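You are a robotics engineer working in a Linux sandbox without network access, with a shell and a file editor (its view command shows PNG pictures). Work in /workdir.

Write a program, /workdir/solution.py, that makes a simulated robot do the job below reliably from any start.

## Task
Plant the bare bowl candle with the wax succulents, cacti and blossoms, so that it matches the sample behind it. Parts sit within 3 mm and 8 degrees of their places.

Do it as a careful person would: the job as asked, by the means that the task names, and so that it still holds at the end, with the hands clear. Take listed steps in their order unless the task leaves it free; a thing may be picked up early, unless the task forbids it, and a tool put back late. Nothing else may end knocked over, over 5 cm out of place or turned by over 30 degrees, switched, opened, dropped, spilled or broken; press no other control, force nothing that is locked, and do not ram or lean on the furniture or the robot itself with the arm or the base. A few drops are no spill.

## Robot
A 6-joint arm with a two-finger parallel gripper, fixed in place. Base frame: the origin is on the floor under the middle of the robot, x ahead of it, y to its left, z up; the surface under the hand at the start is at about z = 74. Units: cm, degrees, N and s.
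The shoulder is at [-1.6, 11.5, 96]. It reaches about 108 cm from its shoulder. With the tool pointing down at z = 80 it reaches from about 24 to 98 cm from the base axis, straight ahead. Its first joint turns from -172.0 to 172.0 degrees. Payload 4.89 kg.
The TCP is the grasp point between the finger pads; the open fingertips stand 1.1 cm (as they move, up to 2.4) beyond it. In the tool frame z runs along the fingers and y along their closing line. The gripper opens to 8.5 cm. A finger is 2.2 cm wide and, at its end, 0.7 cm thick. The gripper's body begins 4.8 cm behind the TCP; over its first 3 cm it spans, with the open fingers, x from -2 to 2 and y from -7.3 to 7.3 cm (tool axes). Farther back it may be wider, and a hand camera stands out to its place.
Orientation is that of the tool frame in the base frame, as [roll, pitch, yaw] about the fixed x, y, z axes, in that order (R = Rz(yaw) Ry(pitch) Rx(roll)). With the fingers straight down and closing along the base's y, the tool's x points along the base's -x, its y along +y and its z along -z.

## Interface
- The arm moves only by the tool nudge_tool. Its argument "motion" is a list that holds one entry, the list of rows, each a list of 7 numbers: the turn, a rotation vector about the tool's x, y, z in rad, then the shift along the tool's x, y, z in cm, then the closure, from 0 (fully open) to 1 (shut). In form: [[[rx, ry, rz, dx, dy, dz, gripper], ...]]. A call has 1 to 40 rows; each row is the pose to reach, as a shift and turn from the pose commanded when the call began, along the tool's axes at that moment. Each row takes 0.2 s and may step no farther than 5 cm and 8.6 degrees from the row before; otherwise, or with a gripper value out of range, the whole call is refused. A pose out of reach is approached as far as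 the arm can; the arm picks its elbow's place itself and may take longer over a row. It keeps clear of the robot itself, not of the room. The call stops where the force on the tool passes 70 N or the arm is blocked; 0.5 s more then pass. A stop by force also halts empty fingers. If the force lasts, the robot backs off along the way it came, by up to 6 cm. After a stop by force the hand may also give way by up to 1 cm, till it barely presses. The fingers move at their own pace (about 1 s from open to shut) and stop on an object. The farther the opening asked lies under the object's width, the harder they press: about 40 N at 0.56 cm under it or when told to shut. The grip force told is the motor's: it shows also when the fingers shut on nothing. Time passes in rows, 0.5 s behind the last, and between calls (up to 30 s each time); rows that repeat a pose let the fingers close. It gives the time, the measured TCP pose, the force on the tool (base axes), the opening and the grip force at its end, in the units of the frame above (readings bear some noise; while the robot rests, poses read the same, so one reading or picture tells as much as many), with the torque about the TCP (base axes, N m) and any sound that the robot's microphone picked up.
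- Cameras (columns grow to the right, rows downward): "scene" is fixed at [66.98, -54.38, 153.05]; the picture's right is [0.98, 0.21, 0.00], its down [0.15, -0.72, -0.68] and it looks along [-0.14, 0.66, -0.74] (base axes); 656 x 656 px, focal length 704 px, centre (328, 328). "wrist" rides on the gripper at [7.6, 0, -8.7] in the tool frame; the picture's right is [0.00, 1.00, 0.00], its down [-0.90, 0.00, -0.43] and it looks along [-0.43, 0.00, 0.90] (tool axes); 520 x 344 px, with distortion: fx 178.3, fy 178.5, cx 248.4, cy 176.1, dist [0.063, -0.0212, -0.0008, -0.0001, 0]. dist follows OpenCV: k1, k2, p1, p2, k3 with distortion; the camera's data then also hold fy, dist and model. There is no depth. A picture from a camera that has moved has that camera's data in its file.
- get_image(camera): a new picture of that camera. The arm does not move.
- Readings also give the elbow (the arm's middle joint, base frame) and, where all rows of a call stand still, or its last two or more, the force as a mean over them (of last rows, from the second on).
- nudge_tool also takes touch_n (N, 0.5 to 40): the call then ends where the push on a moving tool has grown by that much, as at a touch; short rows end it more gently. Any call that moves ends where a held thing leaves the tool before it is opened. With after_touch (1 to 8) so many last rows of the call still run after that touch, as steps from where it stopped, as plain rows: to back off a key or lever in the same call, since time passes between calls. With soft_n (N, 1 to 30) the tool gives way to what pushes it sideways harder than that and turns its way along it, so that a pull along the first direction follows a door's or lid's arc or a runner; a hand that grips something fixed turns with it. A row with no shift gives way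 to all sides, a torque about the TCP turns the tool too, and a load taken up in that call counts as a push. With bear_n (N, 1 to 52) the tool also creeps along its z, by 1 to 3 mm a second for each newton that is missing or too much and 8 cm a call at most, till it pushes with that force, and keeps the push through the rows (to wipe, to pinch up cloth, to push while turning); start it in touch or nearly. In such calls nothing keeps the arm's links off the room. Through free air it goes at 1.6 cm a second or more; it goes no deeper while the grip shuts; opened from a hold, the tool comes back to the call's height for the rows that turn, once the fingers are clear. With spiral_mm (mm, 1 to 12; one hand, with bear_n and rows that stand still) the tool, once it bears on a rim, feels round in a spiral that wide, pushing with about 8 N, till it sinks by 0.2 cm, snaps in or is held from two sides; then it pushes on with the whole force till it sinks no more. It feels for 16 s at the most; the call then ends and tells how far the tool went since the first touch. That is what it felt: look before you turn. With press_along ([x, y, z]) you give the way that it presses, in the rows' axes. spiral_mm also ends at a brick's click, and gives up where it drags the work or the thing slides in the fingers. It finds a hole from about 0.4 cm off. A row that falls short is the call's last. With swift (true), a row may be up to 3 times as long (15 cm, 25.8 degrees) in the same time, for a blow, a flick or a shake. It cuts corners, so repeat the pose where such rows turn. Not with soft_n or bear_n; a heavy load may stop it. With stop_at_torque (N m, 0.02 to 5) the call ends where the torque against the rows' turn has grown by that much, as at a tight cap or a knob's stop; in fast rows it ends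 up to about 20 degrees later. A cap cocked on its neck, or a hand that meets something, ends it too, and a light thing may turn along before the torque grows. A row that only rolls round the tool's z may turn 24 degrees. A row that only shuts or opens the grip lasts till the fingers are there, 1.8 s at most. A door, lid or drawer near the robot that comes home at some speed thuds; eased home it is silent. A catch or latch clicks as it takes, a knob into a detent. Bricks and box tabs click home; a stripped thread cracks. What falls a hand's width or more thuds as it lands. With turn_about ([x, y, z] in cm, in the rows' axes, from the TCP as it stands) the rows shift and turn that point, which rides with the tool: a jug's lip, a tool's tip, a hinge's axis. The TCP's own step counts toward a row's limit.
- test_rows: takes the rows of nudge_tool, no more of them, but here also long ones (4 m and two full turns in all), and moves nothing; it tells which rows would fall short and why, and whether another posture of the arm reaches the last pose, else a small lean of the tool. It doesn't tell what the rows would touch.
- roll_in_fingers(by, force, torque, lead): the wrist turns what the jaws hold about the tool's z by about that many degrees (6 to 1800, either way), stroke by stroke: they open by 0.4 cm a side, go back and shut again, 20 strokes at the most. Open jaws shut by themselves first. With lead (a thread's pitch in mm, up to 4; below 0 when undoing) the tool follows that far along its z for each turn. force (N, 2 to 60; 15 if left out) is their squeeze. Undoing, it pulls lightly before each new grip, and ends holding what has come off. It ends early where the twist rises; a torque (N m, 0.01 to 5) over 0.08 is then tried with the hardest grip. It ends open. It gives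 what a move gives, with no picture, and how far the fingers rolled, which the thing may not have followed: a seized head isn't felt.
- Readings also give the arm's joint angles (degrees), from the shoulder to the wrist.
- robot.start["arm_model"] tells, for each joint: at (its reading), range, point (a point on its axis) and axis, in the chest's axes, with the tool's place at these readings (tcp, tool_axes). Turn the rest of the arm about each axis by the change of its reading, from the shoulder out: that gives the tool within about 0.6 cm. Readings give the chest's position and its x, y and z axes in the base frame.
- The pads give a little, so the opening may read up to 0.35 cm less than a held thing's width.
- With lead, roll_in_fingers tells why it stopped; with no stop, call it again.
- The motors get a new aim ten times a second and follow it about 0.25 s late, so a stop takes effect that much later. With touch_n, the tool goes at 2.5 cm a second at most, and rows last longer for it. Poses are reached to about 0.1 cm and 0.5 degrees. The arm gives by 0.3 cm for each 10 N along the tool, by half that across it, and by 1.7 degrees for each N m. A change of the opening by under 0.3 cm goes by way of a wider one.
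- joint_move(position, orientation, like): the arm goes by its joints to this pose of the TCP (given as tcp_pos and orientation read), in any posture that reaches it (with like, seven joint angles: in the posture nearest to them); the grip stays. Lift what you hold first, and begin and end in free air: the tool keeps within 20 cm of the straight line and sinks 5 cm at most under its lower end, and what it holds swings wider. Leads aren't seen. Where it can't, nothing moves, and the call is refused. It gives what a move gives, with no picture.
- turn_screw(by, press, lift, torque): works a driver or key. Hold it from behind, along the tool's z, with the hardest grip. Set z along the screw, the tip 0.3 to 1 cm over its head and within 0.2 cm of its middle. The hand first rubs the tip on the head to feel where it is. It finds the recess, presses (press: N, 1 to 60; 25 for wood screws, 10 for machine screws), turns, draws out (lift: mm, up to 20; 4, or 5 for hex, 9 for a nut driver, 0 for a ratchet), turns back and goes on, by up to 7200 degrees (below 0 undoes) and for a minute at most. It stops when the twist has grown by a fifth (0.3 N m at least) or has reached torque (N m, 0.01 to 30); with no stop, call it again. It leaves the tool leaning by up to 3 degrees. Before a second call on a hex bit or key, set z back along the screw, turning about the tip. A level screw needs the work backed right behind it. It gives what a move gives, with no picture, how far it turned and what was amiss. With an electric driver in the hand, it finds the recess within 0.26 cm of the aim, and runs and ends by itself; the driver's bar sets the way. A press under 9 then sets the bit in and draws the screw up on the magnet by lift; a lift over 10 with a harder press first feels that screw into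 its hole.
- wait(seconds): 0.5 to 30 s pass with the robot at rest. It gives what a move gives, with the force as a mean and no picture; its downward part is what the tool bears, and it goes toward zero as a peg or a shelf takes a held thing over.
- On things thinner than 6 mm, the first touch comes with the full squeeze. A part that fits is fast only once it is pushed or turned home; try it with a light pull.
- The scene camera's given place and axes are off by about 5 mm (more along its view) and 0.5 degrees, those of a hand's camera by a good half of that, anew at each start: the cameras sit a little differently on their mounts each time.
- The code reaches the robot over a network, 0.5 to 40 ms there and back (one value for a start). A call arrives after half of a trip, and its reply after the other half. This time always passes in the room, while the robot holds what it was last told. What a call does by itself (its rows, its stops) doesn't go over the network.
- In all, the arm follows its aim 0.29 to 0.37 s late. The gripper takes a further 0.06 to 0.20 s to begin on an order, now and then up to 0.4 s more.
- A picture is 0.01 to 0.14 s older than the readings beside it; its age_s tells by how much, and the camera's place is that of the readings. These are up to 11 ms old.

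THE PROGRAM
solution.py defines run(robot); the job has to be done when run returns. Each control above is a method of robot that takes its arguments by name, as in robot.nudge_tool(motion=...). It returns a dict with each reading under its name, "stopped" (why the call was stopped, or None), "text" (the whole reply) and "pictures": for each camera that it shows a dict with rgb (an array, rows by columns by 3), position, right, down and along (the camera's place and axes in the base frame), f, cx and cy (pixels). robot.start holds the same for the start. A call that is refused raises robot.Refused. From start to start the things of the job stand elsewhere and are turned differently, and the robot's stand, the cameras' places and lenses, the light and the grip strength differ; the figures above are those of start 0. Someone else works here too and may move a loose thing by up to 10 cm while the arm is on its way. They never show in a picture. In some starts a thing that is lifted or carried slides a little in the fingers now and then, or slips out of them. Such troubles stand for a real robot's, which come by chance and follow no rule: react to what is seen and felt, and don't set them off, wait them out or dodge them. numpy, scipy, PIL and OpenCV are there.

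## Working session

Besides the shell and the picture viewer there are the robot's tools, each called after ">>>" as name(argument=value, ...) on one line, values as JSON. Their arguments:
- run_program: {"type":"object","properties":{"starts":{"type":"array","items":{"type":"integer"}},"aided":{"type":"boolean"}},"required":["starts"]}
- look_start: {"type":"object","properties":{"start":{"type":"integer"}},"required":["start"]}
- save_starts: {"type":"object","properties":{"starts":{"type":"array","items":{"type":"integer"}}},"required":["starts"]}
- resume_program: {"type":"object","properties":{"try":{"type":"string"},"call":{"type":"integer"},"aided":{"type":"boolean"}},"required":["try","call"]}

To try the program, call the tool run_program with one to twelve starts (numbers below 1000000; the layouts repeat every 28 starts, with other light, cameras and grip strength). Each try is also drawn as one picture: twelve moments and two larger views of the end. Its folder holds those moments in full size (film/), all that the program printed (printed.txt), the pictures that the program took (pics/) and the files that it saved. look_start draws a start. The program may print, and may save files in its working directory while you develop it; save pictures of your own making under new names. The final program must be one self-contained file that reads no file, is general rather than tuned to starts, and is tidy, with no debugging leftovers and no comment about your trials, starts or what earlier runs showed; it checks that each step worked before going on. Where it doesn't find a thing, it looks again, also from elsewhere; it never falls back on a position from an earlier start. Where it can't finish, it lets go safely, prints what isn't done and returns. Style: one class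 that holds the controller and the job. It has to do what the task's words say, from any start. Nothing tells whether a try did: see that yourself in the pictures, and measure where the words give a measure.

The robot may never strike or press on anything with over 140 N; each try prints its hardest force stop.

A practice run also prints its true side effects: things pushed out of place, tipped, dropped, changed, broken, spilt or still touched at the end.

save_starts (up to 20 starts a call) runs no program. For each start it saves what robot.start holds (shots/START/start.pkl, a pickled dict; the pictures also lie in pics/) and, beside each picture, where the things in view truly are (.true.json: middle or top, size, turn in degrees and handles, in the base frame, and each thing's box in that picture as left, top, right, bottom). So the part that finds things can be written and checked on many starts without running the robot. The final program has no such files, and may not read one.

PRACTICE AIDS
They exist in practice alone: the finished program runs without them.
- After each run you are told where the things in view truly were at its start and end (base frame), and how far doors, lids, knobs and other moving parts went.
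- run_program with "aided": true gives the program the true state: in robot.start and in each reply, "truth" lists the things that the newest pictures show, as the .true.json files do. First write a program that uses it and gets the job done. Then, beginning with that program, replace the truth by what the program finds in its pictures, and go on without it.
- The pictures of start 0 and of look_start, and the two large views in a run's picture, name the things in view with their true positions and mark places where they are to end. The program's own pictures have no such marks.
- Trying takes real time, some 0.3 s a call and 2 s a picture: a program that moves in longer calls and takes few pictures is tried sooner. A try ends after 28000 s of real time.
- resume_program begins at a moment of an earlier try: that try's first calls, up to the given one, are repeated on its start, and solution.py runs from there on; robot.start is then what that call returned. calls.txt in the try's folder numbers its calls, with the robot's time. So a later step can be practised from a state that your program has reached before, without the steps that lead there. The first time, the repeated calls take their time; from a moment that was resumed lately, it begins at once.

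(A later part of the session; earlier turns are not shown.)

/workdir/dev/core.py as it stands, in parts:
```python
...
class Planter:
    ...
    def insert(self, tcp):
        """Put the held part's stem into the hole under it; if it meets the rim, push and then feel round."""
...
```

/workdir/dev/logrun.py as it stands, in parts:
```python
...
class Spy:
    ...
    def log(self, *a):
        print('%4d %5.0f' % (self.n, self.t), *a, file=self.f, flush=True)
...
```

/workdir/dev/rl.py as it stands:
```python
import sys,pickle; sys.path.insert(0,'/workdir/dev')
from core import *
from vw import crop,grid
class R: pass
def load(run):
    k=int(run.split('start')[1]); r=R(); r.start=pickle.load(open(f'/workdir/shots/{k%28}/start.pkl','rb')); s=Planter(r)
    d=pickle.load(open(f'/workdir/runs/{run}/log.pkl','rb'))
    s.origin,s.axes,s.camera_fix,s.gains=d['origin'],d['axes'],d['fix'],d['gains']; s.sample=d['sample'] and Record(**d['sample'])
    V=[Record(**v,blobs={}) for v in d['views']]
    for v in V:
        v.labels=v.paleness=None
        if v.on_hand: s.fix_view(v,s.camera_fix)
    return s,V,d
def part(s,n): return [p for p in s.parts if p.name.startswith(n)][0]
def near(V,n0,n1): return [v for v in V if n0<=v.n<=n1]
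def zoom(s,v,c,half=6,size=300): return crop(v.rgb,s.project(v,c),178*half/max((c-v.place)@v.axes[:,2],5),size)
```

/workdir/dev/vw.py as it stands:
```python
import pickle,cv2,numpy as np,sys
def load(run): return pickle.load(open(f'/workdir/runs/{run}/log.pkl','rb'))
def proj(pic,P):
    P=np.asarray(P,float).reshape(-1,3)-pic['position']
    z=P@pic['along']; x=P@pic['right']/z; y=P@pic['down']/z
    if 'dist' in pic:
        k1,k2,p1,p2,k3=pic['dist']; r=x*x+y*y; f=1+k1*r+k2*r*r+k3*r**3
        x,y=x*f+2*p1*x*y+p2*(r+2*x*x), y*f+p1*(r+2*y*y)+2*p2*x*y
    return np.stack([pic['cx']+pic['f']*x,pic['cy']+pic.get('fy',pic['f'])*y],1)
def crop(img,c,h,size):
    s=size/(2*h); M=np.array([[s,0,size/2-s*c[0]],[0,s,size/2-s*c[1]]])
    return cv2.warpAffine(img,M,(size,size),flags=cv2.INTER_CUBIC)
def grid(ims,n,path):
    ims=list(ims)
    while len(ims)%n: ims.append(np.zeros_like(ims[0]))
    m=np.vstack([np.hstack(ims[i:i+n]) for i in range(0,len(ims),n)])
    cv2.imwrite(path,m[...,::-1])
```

>>> run_program(starts=[116,130,131,133,134,136,137,139], aided=true)

```text
start 116: the program ran to its end; ended at 536 s after 325 calls; force stops 0; side effects: none; picture: runs/013_start116/film.png
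truly, at the start (base frame, cm): green wax succulent middle [63.3, -23.0, 77.1], turned -90.0 degrees; purple wax succulent middle [63.3, 11.0, 77.0], turned -90.0 degrees; teal wax succulent middle [63.3, -32.0, 77.0], turned -90.0 degrees; pink wax ball cactus middle [77.4, 27.4, 77.0], turned -166.0 degrees; yellow wax succulent middle [55.3, 11.0, 77.0], turned -90.0 degrees; orange wax ball cactus middle [55.0, -38.9, 77.9], turned 91.0 degrees; red wax succulent middle [71.3, 20.0, 77.1], turned -90.0 degrees; blue wax succulent middle [55.3, -23.0, 77.1], turned -90.0 degrees; green wax column cactus middle [67.0, 29.3, 78.6], turned -115.0 degrees; pink wax blossom middle [71.3, 11.0, 76.7], turned -90.0 degrees; white wax blossom middle [55.3, -32.0, 76.7], turned -90.0 degrees; bare bowl candle middle [62.8, -6.0, 77.3], turned -90.0 degrees; bowl candle board middle [62.3, -6.0, 75.4], turned -90.0 degrees
truly, at the end (base frame, cm): green wax succulent middle [56.7, -8.5, 79.8], turned -75.0 degrees; purple wax succulent middle [60.3, -12.1, 79.7], turned -98.0 degrees; teal wax succulent middle [65.4, -12.1, 79.7], turned -105.0 degrees; pink wax ball cactus middle [68.9, -8.6, 81.0], turned 179.0 degrees; yellow wax succulent middle [68.9, -3.4, 79.7], turned -75.0 degrees; orange wax ball cactus middle [65.3, 0.1, 81.0], turned 45.0 degrees; red wax succulent middle [60.3, 0.1, 79.8], turned -151.0 degrees; blue wax succulent middle [56.8, -3.5, 79.8], turned -26.0 degrees; green wax column cactus middle [62.8, -6.0, 82.6], turned -153.0 degrees; pink wax blossom middle [62.7, -6.0, 85.9], turned 147.0 degrees; white wax blossom middle [69.0, -8.6, 82.7], turned -84.0 degrees; bare bowl candle middle [62.8, -6.0, 77.3], turned -90.0 degrees; bowl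 candle board middle [62.3, -6.0, 75.4], turned -90.0 degrees
All parts are planted as in the sample.

start 130: the program ran to its end; ended at 683 s after 413 calls; force stops 0; side effects: none; picture: runs/013_start130/film.png
truly, at the start (base frame, cm): green wax succulent middle [68.3, -3.0, 77.1], turned -90.0 degrees; purple wax succulent middle [68.3, 31.0, 77.0], turned -90.0 degrees; teal wax succulent middle [68.3, -12.0, 77.0], turned -90.0 degrees; pink wax ball cactus middle [48.8, 29.4, 75.7], turned -58.0 degrees; yellow wax succulent middle [60.3, 31.0, 77.0], turned -90.0 degrees; orange wax ball cactus middle [75.2, -13.6, 77.9], turned 68.0 degrees; red wax succulent middle [76.3, 40.0, 77.1], turned -90.0 degrees; blue wax succulent middle [60.3, -3.0, 77.1], turned -90.0 degrees; green wax column cactus middle [80.8, 33.9, 78.6], turned 106.0 degrees; pink wax blossom middle [76.3, 31.0, 76.7], turned -90.0 degrees; white wax blossom middle [60.3, -12.0, 76.7], turned -90.0 degrees; bare bowl candle middle [67.8, 14.0, 77.3], turned -90.0 degrees; bowl candle board middle [67.3, 14.0, 75.4], turned -90.0 degrees
truly, at the end (base frame, cm): green wax succulent middle [61.7, 11.4, 79.8], turned -60.0 degrees; purple wax succulent middle [65.2, 7.9, 79.7], turned -105.0 degrees; teal wax succulent middle [70.3, 7.9, 79.7], turned -105.0 degrees; pink wax ball cactus middle [73.9, 11.4, 81.0], turned -117.0 degrees; yellow wax succulent middle [73.9, 16.6, 79.7], turned -109.0 degrees; orange wax ball cactus middle [70.3, 20.0, 81.0], turned 83.0 degrees; red wax succulent middle [65.3, 20.1, 79.8], turned -102.0 degrees; blue wax succulent middle [61.7, 16.5, 79.8], turned -41.0 degrees; green wax column cactus middle [67.8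, 14.0, 82.6], turned 91.0 degrees; pink wax blossom middle [67.7, 14.0, 85.9], turned -90.0 degrees; white wax blossom middle [74.0, 11.4, 82.7], turned -62.0 degrees; bare bowl candle middle [67.8, 14.0, 77.3], turned -90.0 degrees; bowl candle board middle [67.3, 14.0, 75.4], turned -90.0 degrees
All parts are planted as in the sample.

start 131: the program ran to its end; ended at 923 s after 544 calls; force stops 0; side effects: none; picture: runs/013_start131/film.png
truly, at the start (base frame, cm): green wax succulent middle [68.3, -23.0, 77.1], turned -90.0 degrees; purple wax succulent middle [68.3, 11.0, 77.0], turned -90.0 degrees; teal wax succulent middle [68.3, -32.0, 77.0], turned -90.0 degrees; pink wax ball cactus middle [54.6, 26.2, 77.9], turned -37.0 degrees; yellow wax succulent middle [57.5, 11.8, 76.2], turned 106.0 degrees; orange wax ball cactus middle [51.4, -23.5, 77.0], turned 83.0 degrees; red wax succulent middle [76.3, 20.0, 77.1], turned -90.0 degrees; blue wax succulent middle [60.3, -23.0, 77.1], turned -90.0 degrees; green wax column cactus middle [84.7, 10.2, 78.6], turned 66.0 degrees; pink wax blossom middle [76.3, 11.0, 76.7], turned -90.0 degrees; white wax blossom middle [60.3, -32.0, 76.7], turned -90.0 degrees; bare bowl candle middle [67.8, -6.0, 77.3], turned -90.0 degrees; bowl candle board middle [67.3, -6.0, 75.4], turned -90.0 degrees
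truly, at the end (base frame, cm): green wax succulent middle [61.7, -8.5, 79.8], turned -60.0 degrees; purple wax succulent middle [65.3, -12.1, 79.7], turned -112.0 degrees; teal wax succulent middle [70.3, -12.1, 79.7], turned -120.0 degrees; pink wax ball cactus middle [73.9, -8.6, 81.0], turned -134.0 degrees; yellow wax succulent middle [73.9, -3.5, 79.7], turned 15.0 degrees; orange wax ball cactus middle [70.3, 0.1, 81.0], turned 128.0 degrees; red wax succulent middle [65.3, 0.1, 79.8], turned -119.0 degrees; blue wax succulent middle [61.7, -3.5, 79.8], turned -105.0 degrees; green wax column cactus middle [67.8, -6.0, 82.6], turned 44.0 degrees; pink wax blossom middle [67.9, -6.1, 85.9], turned -96.0 degrees; white wax blossom middle [73.9, -8.6, 82.7], turned -96.0 degrees; bare bowl candle middle [67.8, -6.0, 77.3], turned -90.0 degrees; bowl candle board middle [67.3, -6.0, 75.4], turned -90.0 degrees
All parts are planted as in the sample.

start 133: the program ran to its end; ended at 1161 s after 800 calls; force stops 0; side effects: plant red cup is still touched; picture: runs/013_start133/film.png
truly, at the start (base frame, cm): green wax succulent middle [72.6, -23.4, 76.7], turned -6.0 degrees; purple wax succulent middle [68.3, 16.0, 77.0], turned -90.0 degrees; teal wax succulent middle [68.3, -27.0, 77.0], turned -90.0 degrees; pink wax ball cactus middle [65.5, 33.4, 77.0], turned 21.0 degrees; yellow wax succulent middle [60.3, 16.0, 77.0], turned -90.0 degrees; orange wax ball cactus middle [62.3, -34.1, 77.9], turned 97.0 degrees; red wax succulent middle [85.4, 29.9, 75.9], turned -32.0 degrees; blue wax succulent middle [60.3, -18.0, 77.1], turned -90.0 degrees; green wax column cactus middle [85.2, 21.2, 78.6], turned 1.0 degrees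; pink wax blossom middle [76.3, 16.0, 76.7], turned -90.0 degrees; white wax blossom middle [60.3, -27.0, 76.7], turned -90.0 degrees; bare bowl candle middle [67.8, -1.0, 77.3], turned -90.0 degrees
truly, at the end (base frame, cm): green wax succulent middle [61.7, -3.6, 79.8], turned 122.0 degrees; purple wax succulent middle [65.3, -7.1, 79.7], turned -112.0 degrees; teal wax succulent middle [70.3, -7.1, 79.7], turned -104.0 degrees; pink wax ball cactus middle [73.9, -3.5, 81.0], turned 52.0 degrees; yellow wax succulent middle [73.9, 1.5, 79.7], turned -103.0 degrees; orange wax ball cactus middle [70.3, 5.1, 81.0], turned -23.0 degrees; red wax succulent middle [103.5, 30.1, 83.8], turned -31.0 degrees; blue wax succulent middle [61.7, 1.5, 79.8], turned -104.0 degrees; green wax column cactus middle [67.8, -1.0, 82.6], turned -10.0 degrees; pink wax blossom middle [67.8, -1.0, 85.9], turned -101.0 degrees; white wax blossom middle [73.9, -19.6, 75.3], turned 162.0 degrees; sample bowl candle middle [92.8, -5.3, 81.7], turned -91.0 degrees
Stopped: there is no clear way for the hand
Stopped: there is no clear way for the hand
Not planted: red succulent, white blossom

start 134: the program ran to its end; ended at 876 s after 525 calls; force stops 0; side effects: none; picture: runs/013_start134/film.png
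truly, at the start (base frame, cm): green wax succulent middle [73.3, -23.0, 77.1], turned -90.0 degrees; purple wax succulent middle [73.3, 11.0, 77.0], turned -90.0 degrees; teal wax succulent middle [73.3, -32.0, 77.0], turned -90.0 degrees; pink wax ball cactus middle [68.7, 29.1, 77.0], turned -110.0 degrees; yellow wax succulent middle [66.7, 10.1, 77.0], turned -173.0 degrees; orange wax ball cactus middle [90.1, -24.6, 77.0], turned -50.0 degrees; red wax succulent middle [81.3, 20.0, 77.1], turned -90.0 degrees; blue wax succulent middle [65.3, -23.0, 77.1], turned -90.0 degrees; green wax column cactus middle [86.4, 20.4, 78.6], turned 177.0 degrees; pink wax blossom middle [81.3, 11.0, 76.7], turned -90.0 degrees; white wax blossom middle [65.3, -32.0, 76.7], turned -90.0 degrees; bare bowl candle middle [72.8, -6.0, 77.3], turned -90.0 degrees; bowl candle board middle [72.3, -6.0, 75.4], turned -90.0 degrees
truly, at the end (base frame, cm): green wax succulent middle [66.6, -8.5, 79.8], turned -58.0 degrees; purple wax succulent middle [70.2, -12.1, 79.7], turned -60.0 degrees; teal wax succulent middle [75.2, -12.2, 79.7], turned -158.0 degrees; pink wax ball cactus middle [78.8, -8.6, 81.0], turned -170.0 degrees; yellow wax succulent middle [78.9, -3.6, 79.7], turned 120.0 degrees; orange wax ball cactus middle [75.4, 0.0, 81.0], turned 26.0 degrees; red wax succulent middle [70.3, 0.1, 79.8], turned -119.0 degrees; blue wax succulent middle [66.7, -3.5, 79.8], turned -105.0 degrees; green wax column cactus middle [72.7, -6.1, 82.6], turned 155.0 degrees; pink wax blossom middle [72.7, -6.0, 85.9], turned -89.0 degrees; white wax blossom middle [78.8, -8.7, 82.7], turned -90.0 degrees; bare bowl candle middle [72.7, -6.0, 77.3], turned -90.0 degrees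; bowl candle board middle [72.3, -6.0, 75.4], turned -90.0 degrees
All parts are planted as in the sample.

start 136: the program ran to its end; ended at 853 s after 479 calls; force stops 0; side effects: none; picture: runs/013_start136/film.png
truly, at the start (base frame, cm): green wax succulent middle [64.1, -15.8, 76.2], turned 81.0 degrees; purple wax succulent middle [63.3, 21.0, 77.0], turned -90.0 degrees; teal wax succulent middle [63.3, -22.0, 77.0], turned -90.0 degrees; pink wax ball cactus middle [53.1, 35.6, 77.9], turned 28.0 degrees; yellow wax succulent middle [55.3, 21.0, 77.0], turned -90.0 degrees; orange wax ball cactus middle [47.2, -17.8, 77.0], turned 74.0 degrees; red wax succulent middle [78.3, 34.7, 75.8], turned -10.0 degrees; blue wax succulent middle [55.3, -13.0, 77.1], turned -90.0 degrees; green wax column cactus middle [76.6, 24.6, 78.6], turned 60.0 degrees; pink wax blossom middle [71.3, 21.0, 76.7], turned -90.0 degrees; white wax blossom middle [55.3, -22.0, 76.7], turned -90.0 degrees
truly, at the end (base frame, cm): green wax succulent middle [56.7, 1.5, 79.8], turned 29.0 degrees; purple wax succulent middle [60.3, -2.1, 79.7], turned -60.0 degrees; teal wax succulent middle [65.3, -2.1, 79.7], turned -104.0 degrees; pink wax ball cactus middle [68.9, 1.5, 81.0], turned -58.0 degrees; yellow wax succulent middle [69.0, 6.5, 79.7], turned -120.0 degrees; orange wax ball cactus middle [65.4, 10.1, 81.0], turned 120.0 degrees; red wax succulent middle [60.4, 10.1, 79.8], turned 151.0 degrees; blue wax succulent middle [56.7, 6.5, 79.8], turned -104.0 degrees; green wax column cactus middle [62.8, 4.0, 82.6], turned 34.0 degrees; pink wax blossom middle [62.8, 4.1, 85.9], turned -101.0 degrees; white wax blossom middle [68.9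, 1.4, 82.7], turned -72.0 degrees; bare bowl candle middle [62.8, 4.0, 77.3], turned -90.0 degrees; bowl candle board middle [62.3, 4.0, 75.4], turned -90.0 degrees
All parts are planted as in the sample.

start 137: the program ran to its end; ended at 756 s after 524 calls; force stops 0; side effects: none; picture: runs/013_start137/film.png
truly, at the start (base frame, cm): green wax succulent middle [73.3, -18.0, 77.1], turned -90.0 degrees; purple wax succulent middle [73.3, 16.0, 77.0], turned -90.0 degrees; teal wax succulent middle [73.3, -27.0, 77.0], turned -90.0 degrees; pink wax ball cactus middle [64.1, 28.5, 77.9], turned 17.0 degrees; yellow wax succulent middle [65.3, 16.0, 77.0], turned -90.0 degrees; orange wax ball cactus middle [56.9, -18.5, 77.0], turned 16.0 degrees; red wax succulent middle [79.4, 22.5, 76.7], turned -109.0 degrees; blue wax succulent middle [63.0, -16.6, 76.2], turned -116.0 degrees; green wax column cactus middle [57.8, 9.2, 78.6], turned -112.0 degrees; pink wax blossom middle [81.3, 16.0, 76.7], turned -90.0 degrees; white wax blossom middle [65.3, -27.0, 76.7], turned -90.0 degrees; bare bowl candle middle [72.8, -1.0, 77.3], turned -90.0 degrees; bowl candle board middle [72.3, -1.0, 75.4], turned -90.0 degrees
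truly, at the end (base frame, cm): green wax succulent middle [66.7, -3.5, 79.8], turned -60.0 degrees; purple wax succulent middle [70.3, -7.1, 79.7], turned -45.0 degrees; teal wax succulent middle [75.3, -7.1, 79.7], turned -105.0 degrees; pink wax ball cactus middle [78.9, -3.6, 81.0], turned 31.0 degrees; yellow wax succulent middle [78.9, 1.5, 79.7], turned -89.0 degrees; orange wax ball cactus middle [75.4, 5.1, 81.0], turned -7.0 degrees; red wax succulent middle [70.3, 5.1, 79.8], turned 159.0 degrees; blue wax succulent middle [66.8, 1.5, 79.8], turned -163.0 degrees; green wax column cactus middle [72.9, -1.0, 82.6], turned -123.0 degrees; pink wax blossom middle [72.9, -1.0, 85.9], turned -100.0 degrees; white wax blossom middle [78.3, -6.3, 80.3], turned 46.0 degrees; bare bowl candle middle [72.8, -1.0, 77.3], turned -90.0 degrees; bowl candle board middle [72.3, -1.0, 75.4], turned -90.0 degrees
Not planted: white blossom

start 139: the program ran to its end; ended at 775 s after 469 calls; force stops 0; side effects: none; picture: runs/013_start139/film.png
truly, at the start (base frame, cm): green wax succulent middle [63.3, -13.0, 77.1], turned -90.0 degrees; purple wax succulent middle [65.5, 19.2, 76.2], turned 41.0 degrees; teal wax succulent middle [63.3, -22.0, 77.0], turned -90.0 degrees; pink wax ball cactus middle [66.5, 36.6, 77.9], turned 53.0 degrees; yellow wax succulent middle [55.3, 21.0, 77.0], turned -90.0 degrees; orange wax ball cactus middle [74.9, -12.7, 77.9], turned -3.0 degrees; red wax succulent middle [71.3, 30.0, 77.1], turned -90.0 degrees; blue wax succulent middle [55.3, -13.0, 77.1], turned -90.0 degrees; green wax column cactus middle [80.7, 26.3, 78.6], turned -142.0 degrees; pink wax blossom middle [71.3, 21.0, 76.7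], turned -90.0 degrees; white wax blossom middle [55.3, -22.0, 76.7], turned -90.0 degrees; bare bowl candle middle [62.8, 4.0, 77.3], turned -90.0 degrees; bowl candle board middle [62.3, 4.0, 75.4], turned -90.0 degrees
truly, at the end (base frame, cm): green wax succulent middle [56.7, 1.5, 79.8], turned -60.0 degrees; purple wax succulent middle [60.3, -2.1, 79.7], turned -164.0 degrees; teal wax succulent middle [65.3, -2.1, 79.7], turned -106.0 degrees; pink wax ball cactus middle [68.9, 1.5, 81.0], turned -7.0 degrees; yellow wax succulent middle [68.9, 6.5, 79.7], turned 149.0 degrees; orange wax ball cactus middle [65.4, 10.1, 81.0], turned -4.0 degrees; red wax succulent middle [60.3, 10.1, 79.8], turned -149.0 degrees; blue wax succulent middle [56.7, 6.5, 79.8], turned -105.0 degrees; green wax column cactus middle [62.8, 4.0, 82.6], turned -168.0 degrees; pink wax blossom middle [62.8, 4.0, 85.9], turned -135.0 degrees; white wax blossom middle [68.9, 1.4, 82.7], turned -45.0 degrees; bare bowl candle middle [62.8, 4.0, 77.3], turned -90.0 degrees; bowl candle board middle [62.3, 4.0, 75.4], turned -90.0 degrees
All parts are planted as in the sample.
```

```bash
cd /workdir; head -60 runs/013_start133/log.txt | cut -c1-150 | grep -v "^.\{11\}  hole" | head -44; echo ...; tail -42 runs/013_start133/log.txt | cut -c1-150
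```

```text
  15    21 SEARCH all
  53    67   NOT FOUND red succulent
  59    75 seen yellow succulent [-7.48, 17.1, -2.7] tilt 0 err [-0.05, 0.1, 0.0] true tilt 0
  66    87   pick lean 0.0 gap 0.90 skew 0 w 3.47 inhand [-0.07, 0.02, -0.01] tilt 1
  68    90   grip  u -0.03 cost 0.26 w 3.47 inhand [-0.05, -0.02, 0.01] tilt 1
  70    95     touch at 2.00 () xy [0.09, -0.02] w 3.47 inhand [0.02, -0.02, 0.0] tilt 1
  74   102   put seat lean -0 gap 0.35 tilt 0 err [0.04, 0.04, 0.0] true tilt 0
  81   109 seen green succulent [4.82, -22.47, -2.15] tilt 178 err [0.04, -0.04, -0.2] true tilt 180
  88   122   pick lean 45.0 gap 0.31 skew 1 w 3.52 inhand [-0.11, 0.07, -0.16] tilt 180
  90   127   grip  u -0.03 cost 0.19 w 3.52 inhand [-0.07, -0.02, -0.19] tilt 75
  92   134     touch at 2.02 (3.0, 0.1) xy [0.02, 0.01] w 3.52 inhand [-0.12, -0.04, -0.15] tilt 74
  95   141   put table lean -61 gap 0.18 tilt 73 err [0.12, 1.08, 0.42] true tilt 49
 101   149 seen green succulent [-20.12, -21.79, -4.32] tilt 49 err [0.02, 0.09, -0.06] true tilt 49
 108   162   pick lean 9.0 gap 0.44 skew 0 w 3.48 inhand [-0.12, 0.04, -0.04] tilt 49
 110   166   grip  u 0.06 cost 0.27 w 3.48 inhand [-0.06, -0.01, -0.05] tilt 3
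 112   171     touch at 2.01 () xy [-0.03, -0.04] w 3.48 inhand [-0.04, 0.03, 0.05] tilt 3
 116   178   put holder lean -40 gap 0.44 tilt 0 err [0.01, 0.02, -0.05] true tilt 0
 122   185 seen green succulent [0.46, -17.02, -2.7] tilt 0 err [-0.03, -0.0, -0.05] true tilt 0
 129   198   pick lean 0.0 gap 0.96 skew 0 w 3.60 inhand [-0.02, -0.02, 0.04] tilt 0
 129   198   FAULT slide [-0.34, -0.0, -0.04]
 131   200   grip SLID u -0.33 cost 0.42 w 3.60 inhand [-0.34, 0.02, -0.07] tilt 0
 133   205     touch at 2.15 () xy [-0.02, -0.02] w 3.60 inhand [-0.04, 0.04, 0.2] tilt 0
 137   212   put seat lean -0 gap 0.35 tilt 0 err [0.08, -0.01, -0.05] true tilt 0
 144   219 seen teal succulent [0.47, -26.02, -2.7] tilt 0 err [0.01, -0.0, 0.0] true tilt 0
 151   231   pick lean 0.0 gap 0.96 skew 0 w 3.60 inhand [-0.02, 0.0, -0.05] tilt 1
 153   234   grip  u 0.03 cost 0.67 w 3.60 inhand [0.04, 0.02, -0.01] tilt 1
 155   240     touch at 0.89 () xy [-0.02, 0.01] w 3.60 inhand [0.03, -0.0, -0.01] tilt 0
 158   245   put seat lean -0 gap 0.35 tilt 0 err [0.05, -0.02, 0.0] true tilt 0
 165   251 seen blue succulent [-7.48, -16.96, -2.7] tilt 0 err [0.03, 0.04, -0.05] true tilt 0
 172   264   pick lean 0.0 gap 0.94 skew 0 w 3.62 inhand [-0.06, 0.04, -0.01] tilt 1
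 172   264   FAULT slide [-0.56, -0.0, 0.05]
 174   267   grip SLID u -0.33 cost 0.81 w 3.62 inhand [-0.54, -0.05, -0.01] tilt 0
 176   271     touch at 2.42 () xy [-0.05, -0.06] w 3.62 inhand [-0.32, 0.02, 0.17] tilt 0
 178   277    text: the tool went since the first touch: [-0.17, 0.17, -1.18] | stopped in row 3: it sank and bears again, or is held from two sides; 
 181   282   put seat lean -0 gap 0.35 tilt 0 err [0.01, -0.03, -0.05] true tilt 0
 188   289 seen purple succulent [0.52, 17.04, -2.7] tilt 0 err [-0.05, 0.06, 0.05] true tilt 0
 195   302   pick lean 0.0 gap 1.08 skew 0 w 3.56 inhand [-0.08, -0.03, -0.06] tilt 1
 197   305   grip  u 0.06 cost 0.54 w 3.56 inhand [-0.06, -0.02, 0.05] tilt 1
 199   310     touch at 1.93 () xy [0.01, -0.03] w 3.56 inhand [-0.08, -0.04, -0.02] tilt 1
 203   317   put seat lean -0 gap 0.22 tilt 0 err [0.03, -0.01, 0.05] true tilt 0
 210   324 seen orange ball cactus [-5.57, -33.1, -3.1] tilt 0 err [-0.02, 0.0, 0.0] true tilt 0
 217   335   pick lean 0.0 gap 1.70 skew 0 w 3.64 inhand [-0.04, -0.03, -0.02] tilt 1
 218   339   FAULT drop orange ball cactus [2.05, 3.18, 9.25]
 220   342   PUT FAILED seat lean -0 gap 0.50 tilt 0 err [-7.52, -36.3, -4.4] true tilt 0
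...
 553   861 seen white blossom [5.98, -17.41, -3.71] tilt 0 err [-0.01, -0.28, -0.16] true tilt 90
 555   868   misfit 9.00
 561   878   PICK FAILED lean -18.0 gap 0.40 skew 0 
 567   889 seen pink ball cactus [6.09, -2.63, 0.0] tilt 0 err [-0.04, -0.1, 0.0] true tilt 0
 579   903 seen white blossom [5.96, -17.41, -3.72] tilt 0 err [-0.03, -0.28, -0.16] true tilt 90
 581   909   misfit 9.00
 587   920   PICK FAILED lean 18.0 gap 0.40 skew 0 
 593   930 seen pink ball cactus [6.09, -2.62, 0.0] tilt 0 err [-0.03, -0.09, 0.0] true tilt 0
 605   944 seen white blossom [5.96, -17.43, -3.68] tilt 0 err [-0.03, -0.3, -0.13] true tilt 90
 607   947   misfit 9.00
 613   957   PICK FAILED lean -18.0 gap 0.34 skew 0 
 619   964 seen pink ball cactus [6.09, -2.63, 0.0] tilt 0 err [-0.03, -0.1, 0.0] true tilt 0
 631   979 UNSEEN white blossom [5.96, -17.43, -3.68] tilt 0 err [-0.13, 1.2, 0.67] true tilt 180
 631   979 SEARCH ['white blossom']
 669  1023   NOT FOUND white blossom
 681  1038 SEARCH ['red succulent', 'white blossom']
 719  1082   NOT FOUND white blossom
 725  1089 seen red succulent [36.35, 31.0, -2.89] tilt 133 err [0.01, -0.0, 0.11] true tilt 137
 725  1089   BLOCKER None plan None cpu 0
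 731  1094 seen red succulent [36.32, 31.04, -2.88] tilt 129 err [-0.05, 0.03, 0.15] true tilt 137
 731  1094   BLOCKER None plan None cpu 0
 737  1100 seen red succulent [36.34, 31.01, -2.89] tilt 132 err [-0.01, 0.01, 0.11] true tilt 137
 737  1100   BLOCKER None plan None cpu 0
 743  1106 seen red succulent [36.35, 31.02, -2.87] tilt 133 err [0.0, 0.01, 0.12] true tilt 137
 743  1106   BLOCKER None plan None cpu 0
 749  1111 seen red succulent [36.32, 31.03, -2.86] tilt 134 err [-0.01, 0.02, 0.13] true tilt 137
 749  1111   BLOCKER None plan None cpu 0
 755  1116 seen red succulent [36.32, 31.02, -2.87] tilt 132 err [-0.03, 0.01, 0.13] true tilt 137
 755  1116   BLOCKER None plan None cpu 0
 761  1121 seen red succulent [36.32, 31.02, -2.88] tilt 131 err [-0.04, 0.01, 0.14] true tilt 137
 761  1121   BLOCKER None plan None cpu 0
 767  1126 seen red succulent [36.35, 31.04, -2.87] tilt 132 err [-0.01, 0.03, 0.13] true tilt 137
 767  1126   BLOCKER None plan None cpu 0
 773  1130 seen red succulent [36.4, 31.04, -2.91] tilt 131 err [0.04, 0.03, 0.1] true tilt 137
 773  1130   BLOCKER None plan None cpu 0
 779  1136 seen red succulent [36.3, 31.01, -2.85] tilt 141 err [0.01, 0.02, 0.09] true tilt 137
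 779  1136   BLOCKER None plan None cpu 0
 785  1141 seen red succulent [36.35, 31.02, -2.9] tilt 133 err [0.01, 0.02, 0.1] true tilt 137
 785  1141   BLOCKER None plan None cpu 0
 791  1146 seen red succulent [36.27, 31.01, -2.81] tilt 133 err [-0.07, 0.01, 0.18] true tilt 137
 791  1146   BLOCKER None plan ('table', np.float64(-0.29)) cpu 0
 798  1158   pick lean 45.0 gap -0.29 skew 0 w 3.56 inhand [0.04, -0.01, 0.17] tilt 137
```

View /workdir/runs/013_start133/film.png

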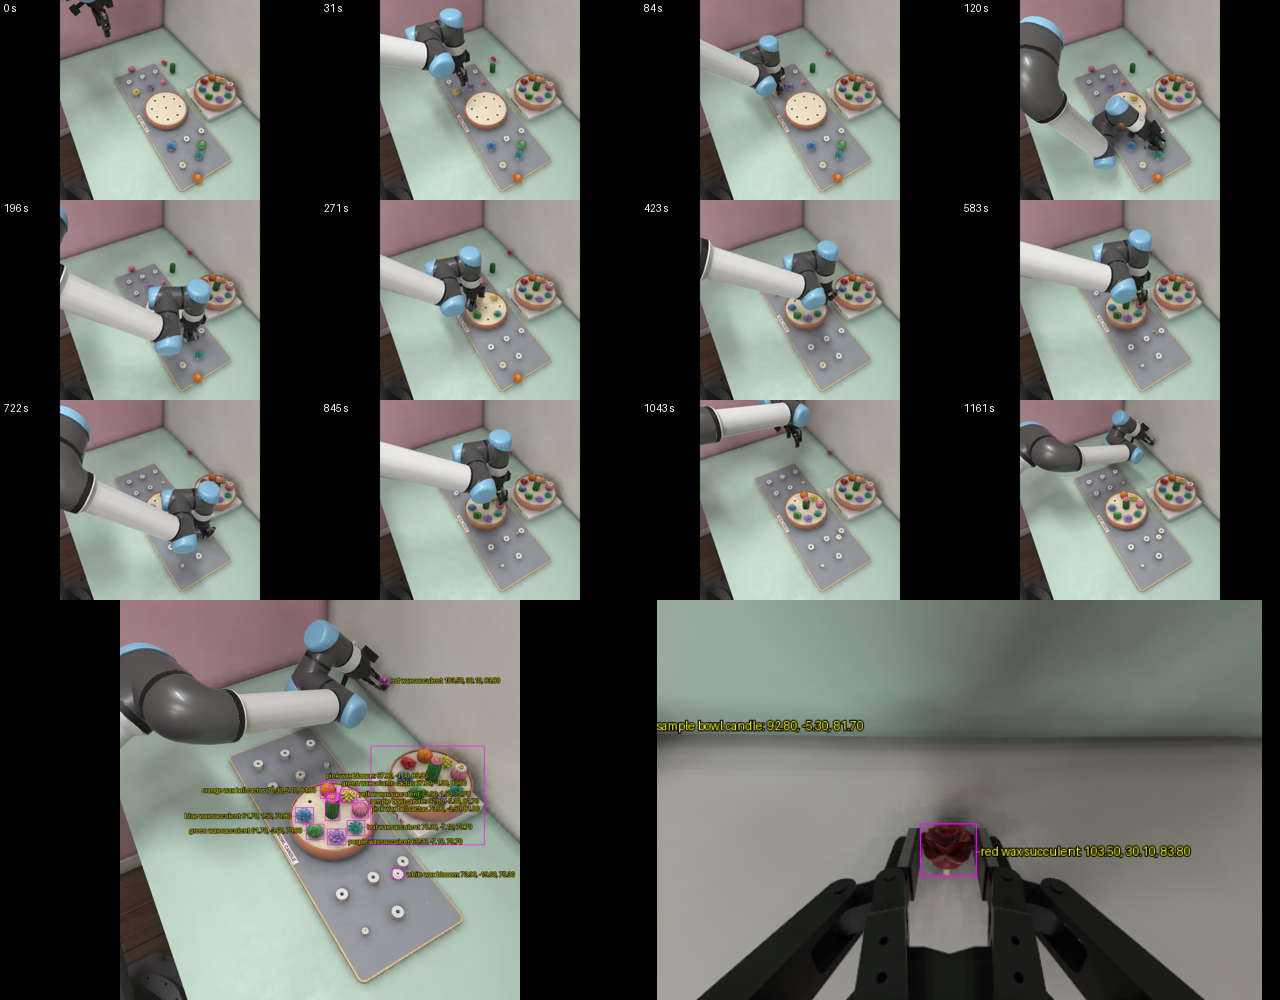

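```bash
cd /workdir && for d in runs/013_*; do echo "== $d"; awk '/FAULT drop/{f=1; printf "%s %s %s %s -> ", $1,$5,$6,$7; next} f&&/seen|UNSEEN|NOT FOUND/&&!/ball cactus \[6\.[01]|column cactus \[-?0\.[01]/{print substr($0,12,110); f=0}' $d/log.txt; grep -cE "PICK FAILED" $d/log.txt; grep -E "GRIP BAD|BLOCKER|AWAITED|BOWL" $d/log.txt | cut -c1-110 | head -6; done; grep -h "FAULT slide" -A12 runs/013_*/log.txt | awk '/FAULT slide/{f=1} f&&/put |PUT /{print $3,$4,$5; f=0}' | sed 's/ lean//' | sort | uniq -c
python3 - <<'E'
import sys; sys.path.insert(0,'dev')
from rl import *
ims=[]
for run,rs in (('013_start133',[(548,553),(620,625)]),('013_start137',None)):
    s,V,d=load(run)
    if rs is None:
        n=[int(l.split()[0]) for l in open(f'runs/{run}/log.txt') if 'FAULT drop white' in l][-1]; rs=[(n+14,n+26)]
    for a,b in rs:
        for v in near(V,a,b)[:6]: ims.append(zoom(s,v,np.array(v.truth['white blossom']['centre']),4,300))
grid(ims,6,'/tmp/a.png')
E
```

```text
== runs/013_start116
247 pink blossom [8.55, -> seen pink blossom [8.06, 18.93, -4.3] tilt 0 err [0.13, 0.03, 0.06] true tilt 180
0
== runs/013_start130
351 red succulent [-2.07, -> seen red succulent [-1.23, 8.81, 1.1] tilt 41 err [-0.0, -0.02, -0.04] true tilt 39
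0
== runs/013_start131
66 yellow succulent [-6.69, -> seen yellow succulent [-5.16, 12.85, -2.37] tilt 179 err [0.07, 0.03, -0.26] true tilt 180
128 yellow succulent [-7.33, -> seen yellow succulent [-7.33, 20.2, -2.03] tilt 165 err [0.08, -0.16, -0.11] true tilt 162
148 yellow succulent [-20.07, -> seen yellow succulent [-18.27, 13.22, -3.67] tilt 138 err [0.03, 0.24, -0.63] true tilt 139
380 pink ball cactus -> seen pink ball cactus [-23.11, 36.26, -2.86] tilt 111 err [-0.01, -0.05, -0.01] true tilt 112
1
 185   337   AWAITED 61
== runs/013_start133
218 orange ball cactus -> seen orange ball cactus [2.04, 3.17, 1.2] tilt 0 err [0.01, -0.01, -0.1] true tilt 0
337 white blossom [1.67, -> seen white blossom [6.12, -16.03, -3.56] tilt 0 err [-0.17, -0.1, -0.01] true tilt 68
12
 400   631   AWAITED 6
 417   661   AWAITED 6
 725  1089   BLOCKER None plan None cpu 0
 731  1094   BLOCKER None plan None cpu 0
 737  1100   BLOCKER None plan None cpu 0
 743  1106   BLOCKER None plan None cpu 0
== runs/013_start134
111 yellow succulent [-7.19, -> seen yellow succulent [-8.57, 21.31, -2.25] tilt 178 err [0.01, -0.14, -0.16] true tilt 180
131 yellow succulent [-13.38, -> seen yellow succulent [-13.29, 24.36, -2.4] tilt 138 err [0.08, 0.03, -0.28] true tilt 139
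235 teal succulent [2.5, -> seen teal succulent [2.84, -5.75, 0.66] tilt 26 err [0.03, 0.0, -0.0] true tilt 31
276 teal succulent [1.13, -> seen teal succulent [1.37, -13.49, -3.45] tilt 45 err [0.02, -0.09, -0.12] true tilt 48
0
== runs/013_start136
151 green succulent [-6.08, -> seen green succulent [-6.06, -3.9, 0.98] tilt 52 err [-0.04, 0.02, -0.1] true tilt 51
171 green succulent [1.57, -> seen green succulent [3.59, -13.24, -2.14] tilt 178 err [-0.01, -0.0, -0.2] true tilt 180
191 green succulent [-20.07, -> seen green succulent [-20.58, -9.49, -3.06] tilt 180 err [0.01, 0.04, -0.23] true tilt 180
211 green succulent [-19.77, -> seen green succulent [-22.38, -18.45, -3.15] tilt 180 err [0.04, -0.03, -0.31] true tilt 180
0
== runs/013_start137
45 red succulent [-2.52, -> seen red succulent [-2.48, 6.14, 0.0] tilt 0 err [0.03, 0.04, -0.01] true tilt 0
200 orange ball cactus -> seen orange ball cactus [2.62, 6.1, 0.0] tilt 0 err [0.03, 0.01, -0.01] true tilt 0
304 white blossom [6.16, -> UNSEEN white blossom [6.13, -2.6, 4.0] tilt 0 err [0.66, 2.72, 3.34] true tilt 136
0
== runs/013_start139
67 yellow succulent [-7.52, -> seen yellow succulent [-8.15, 22.78, -2.25] tilt 149 err [-0.08, 0.13, -0.26] true tilt 149
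239 purple succulent [-0.96, -> seen purple succulent [3.35, 6.98, 1.01] tilt 47 err [0.03, 0.14, 0.0] true tilt 49
371 pink blossom [-0.22, -> seen pink blossom [0.03, -0.05, 6.2] tilt 0 err [0.05, -0.04, -0.04] true tilt 0
421 white blossom [-7.53, -> seen white blossom [-7.48, -25.95, -2.9] tilt 0 err [0.07, 0.05, 0.06] true tilt 0
0
      5 put holder
     36 put seat
      2 put table
```

View /tmp/a.png

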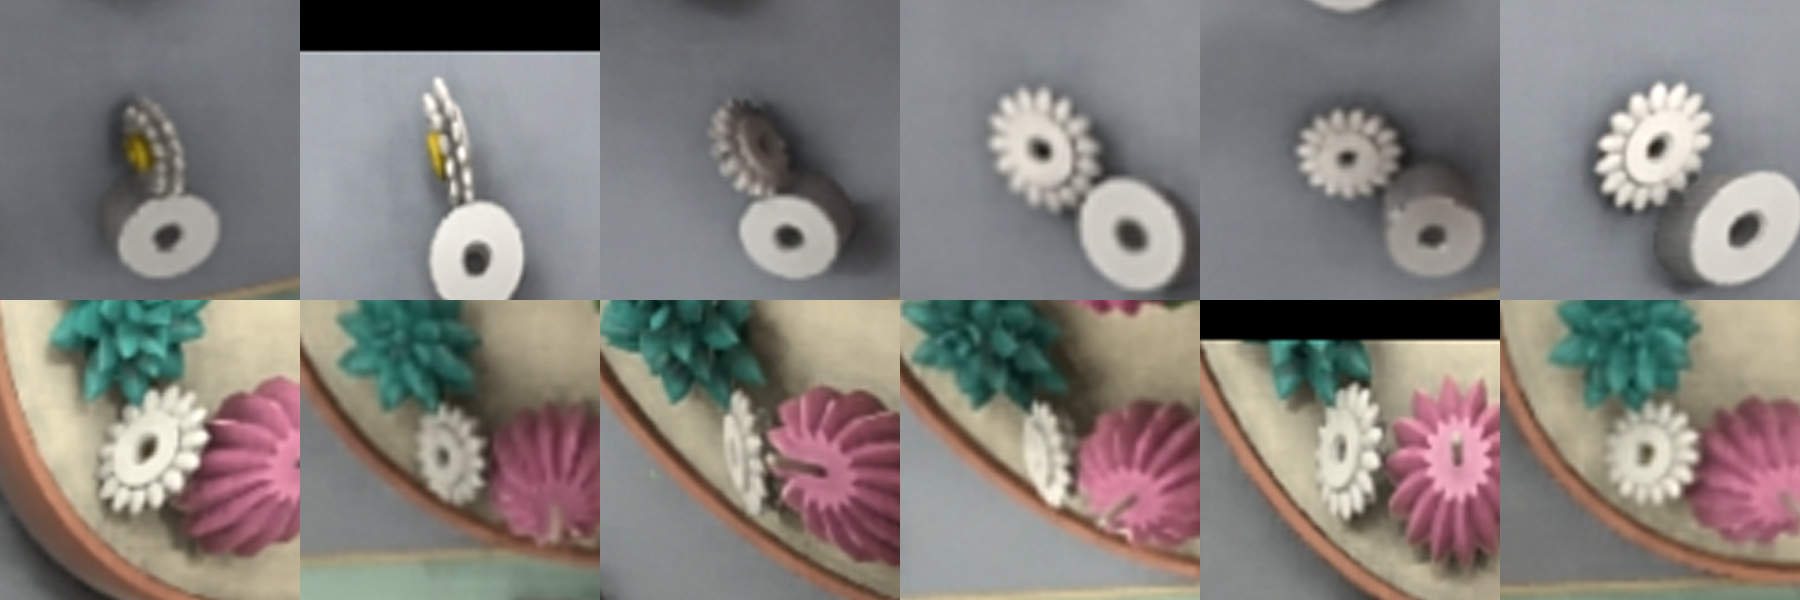

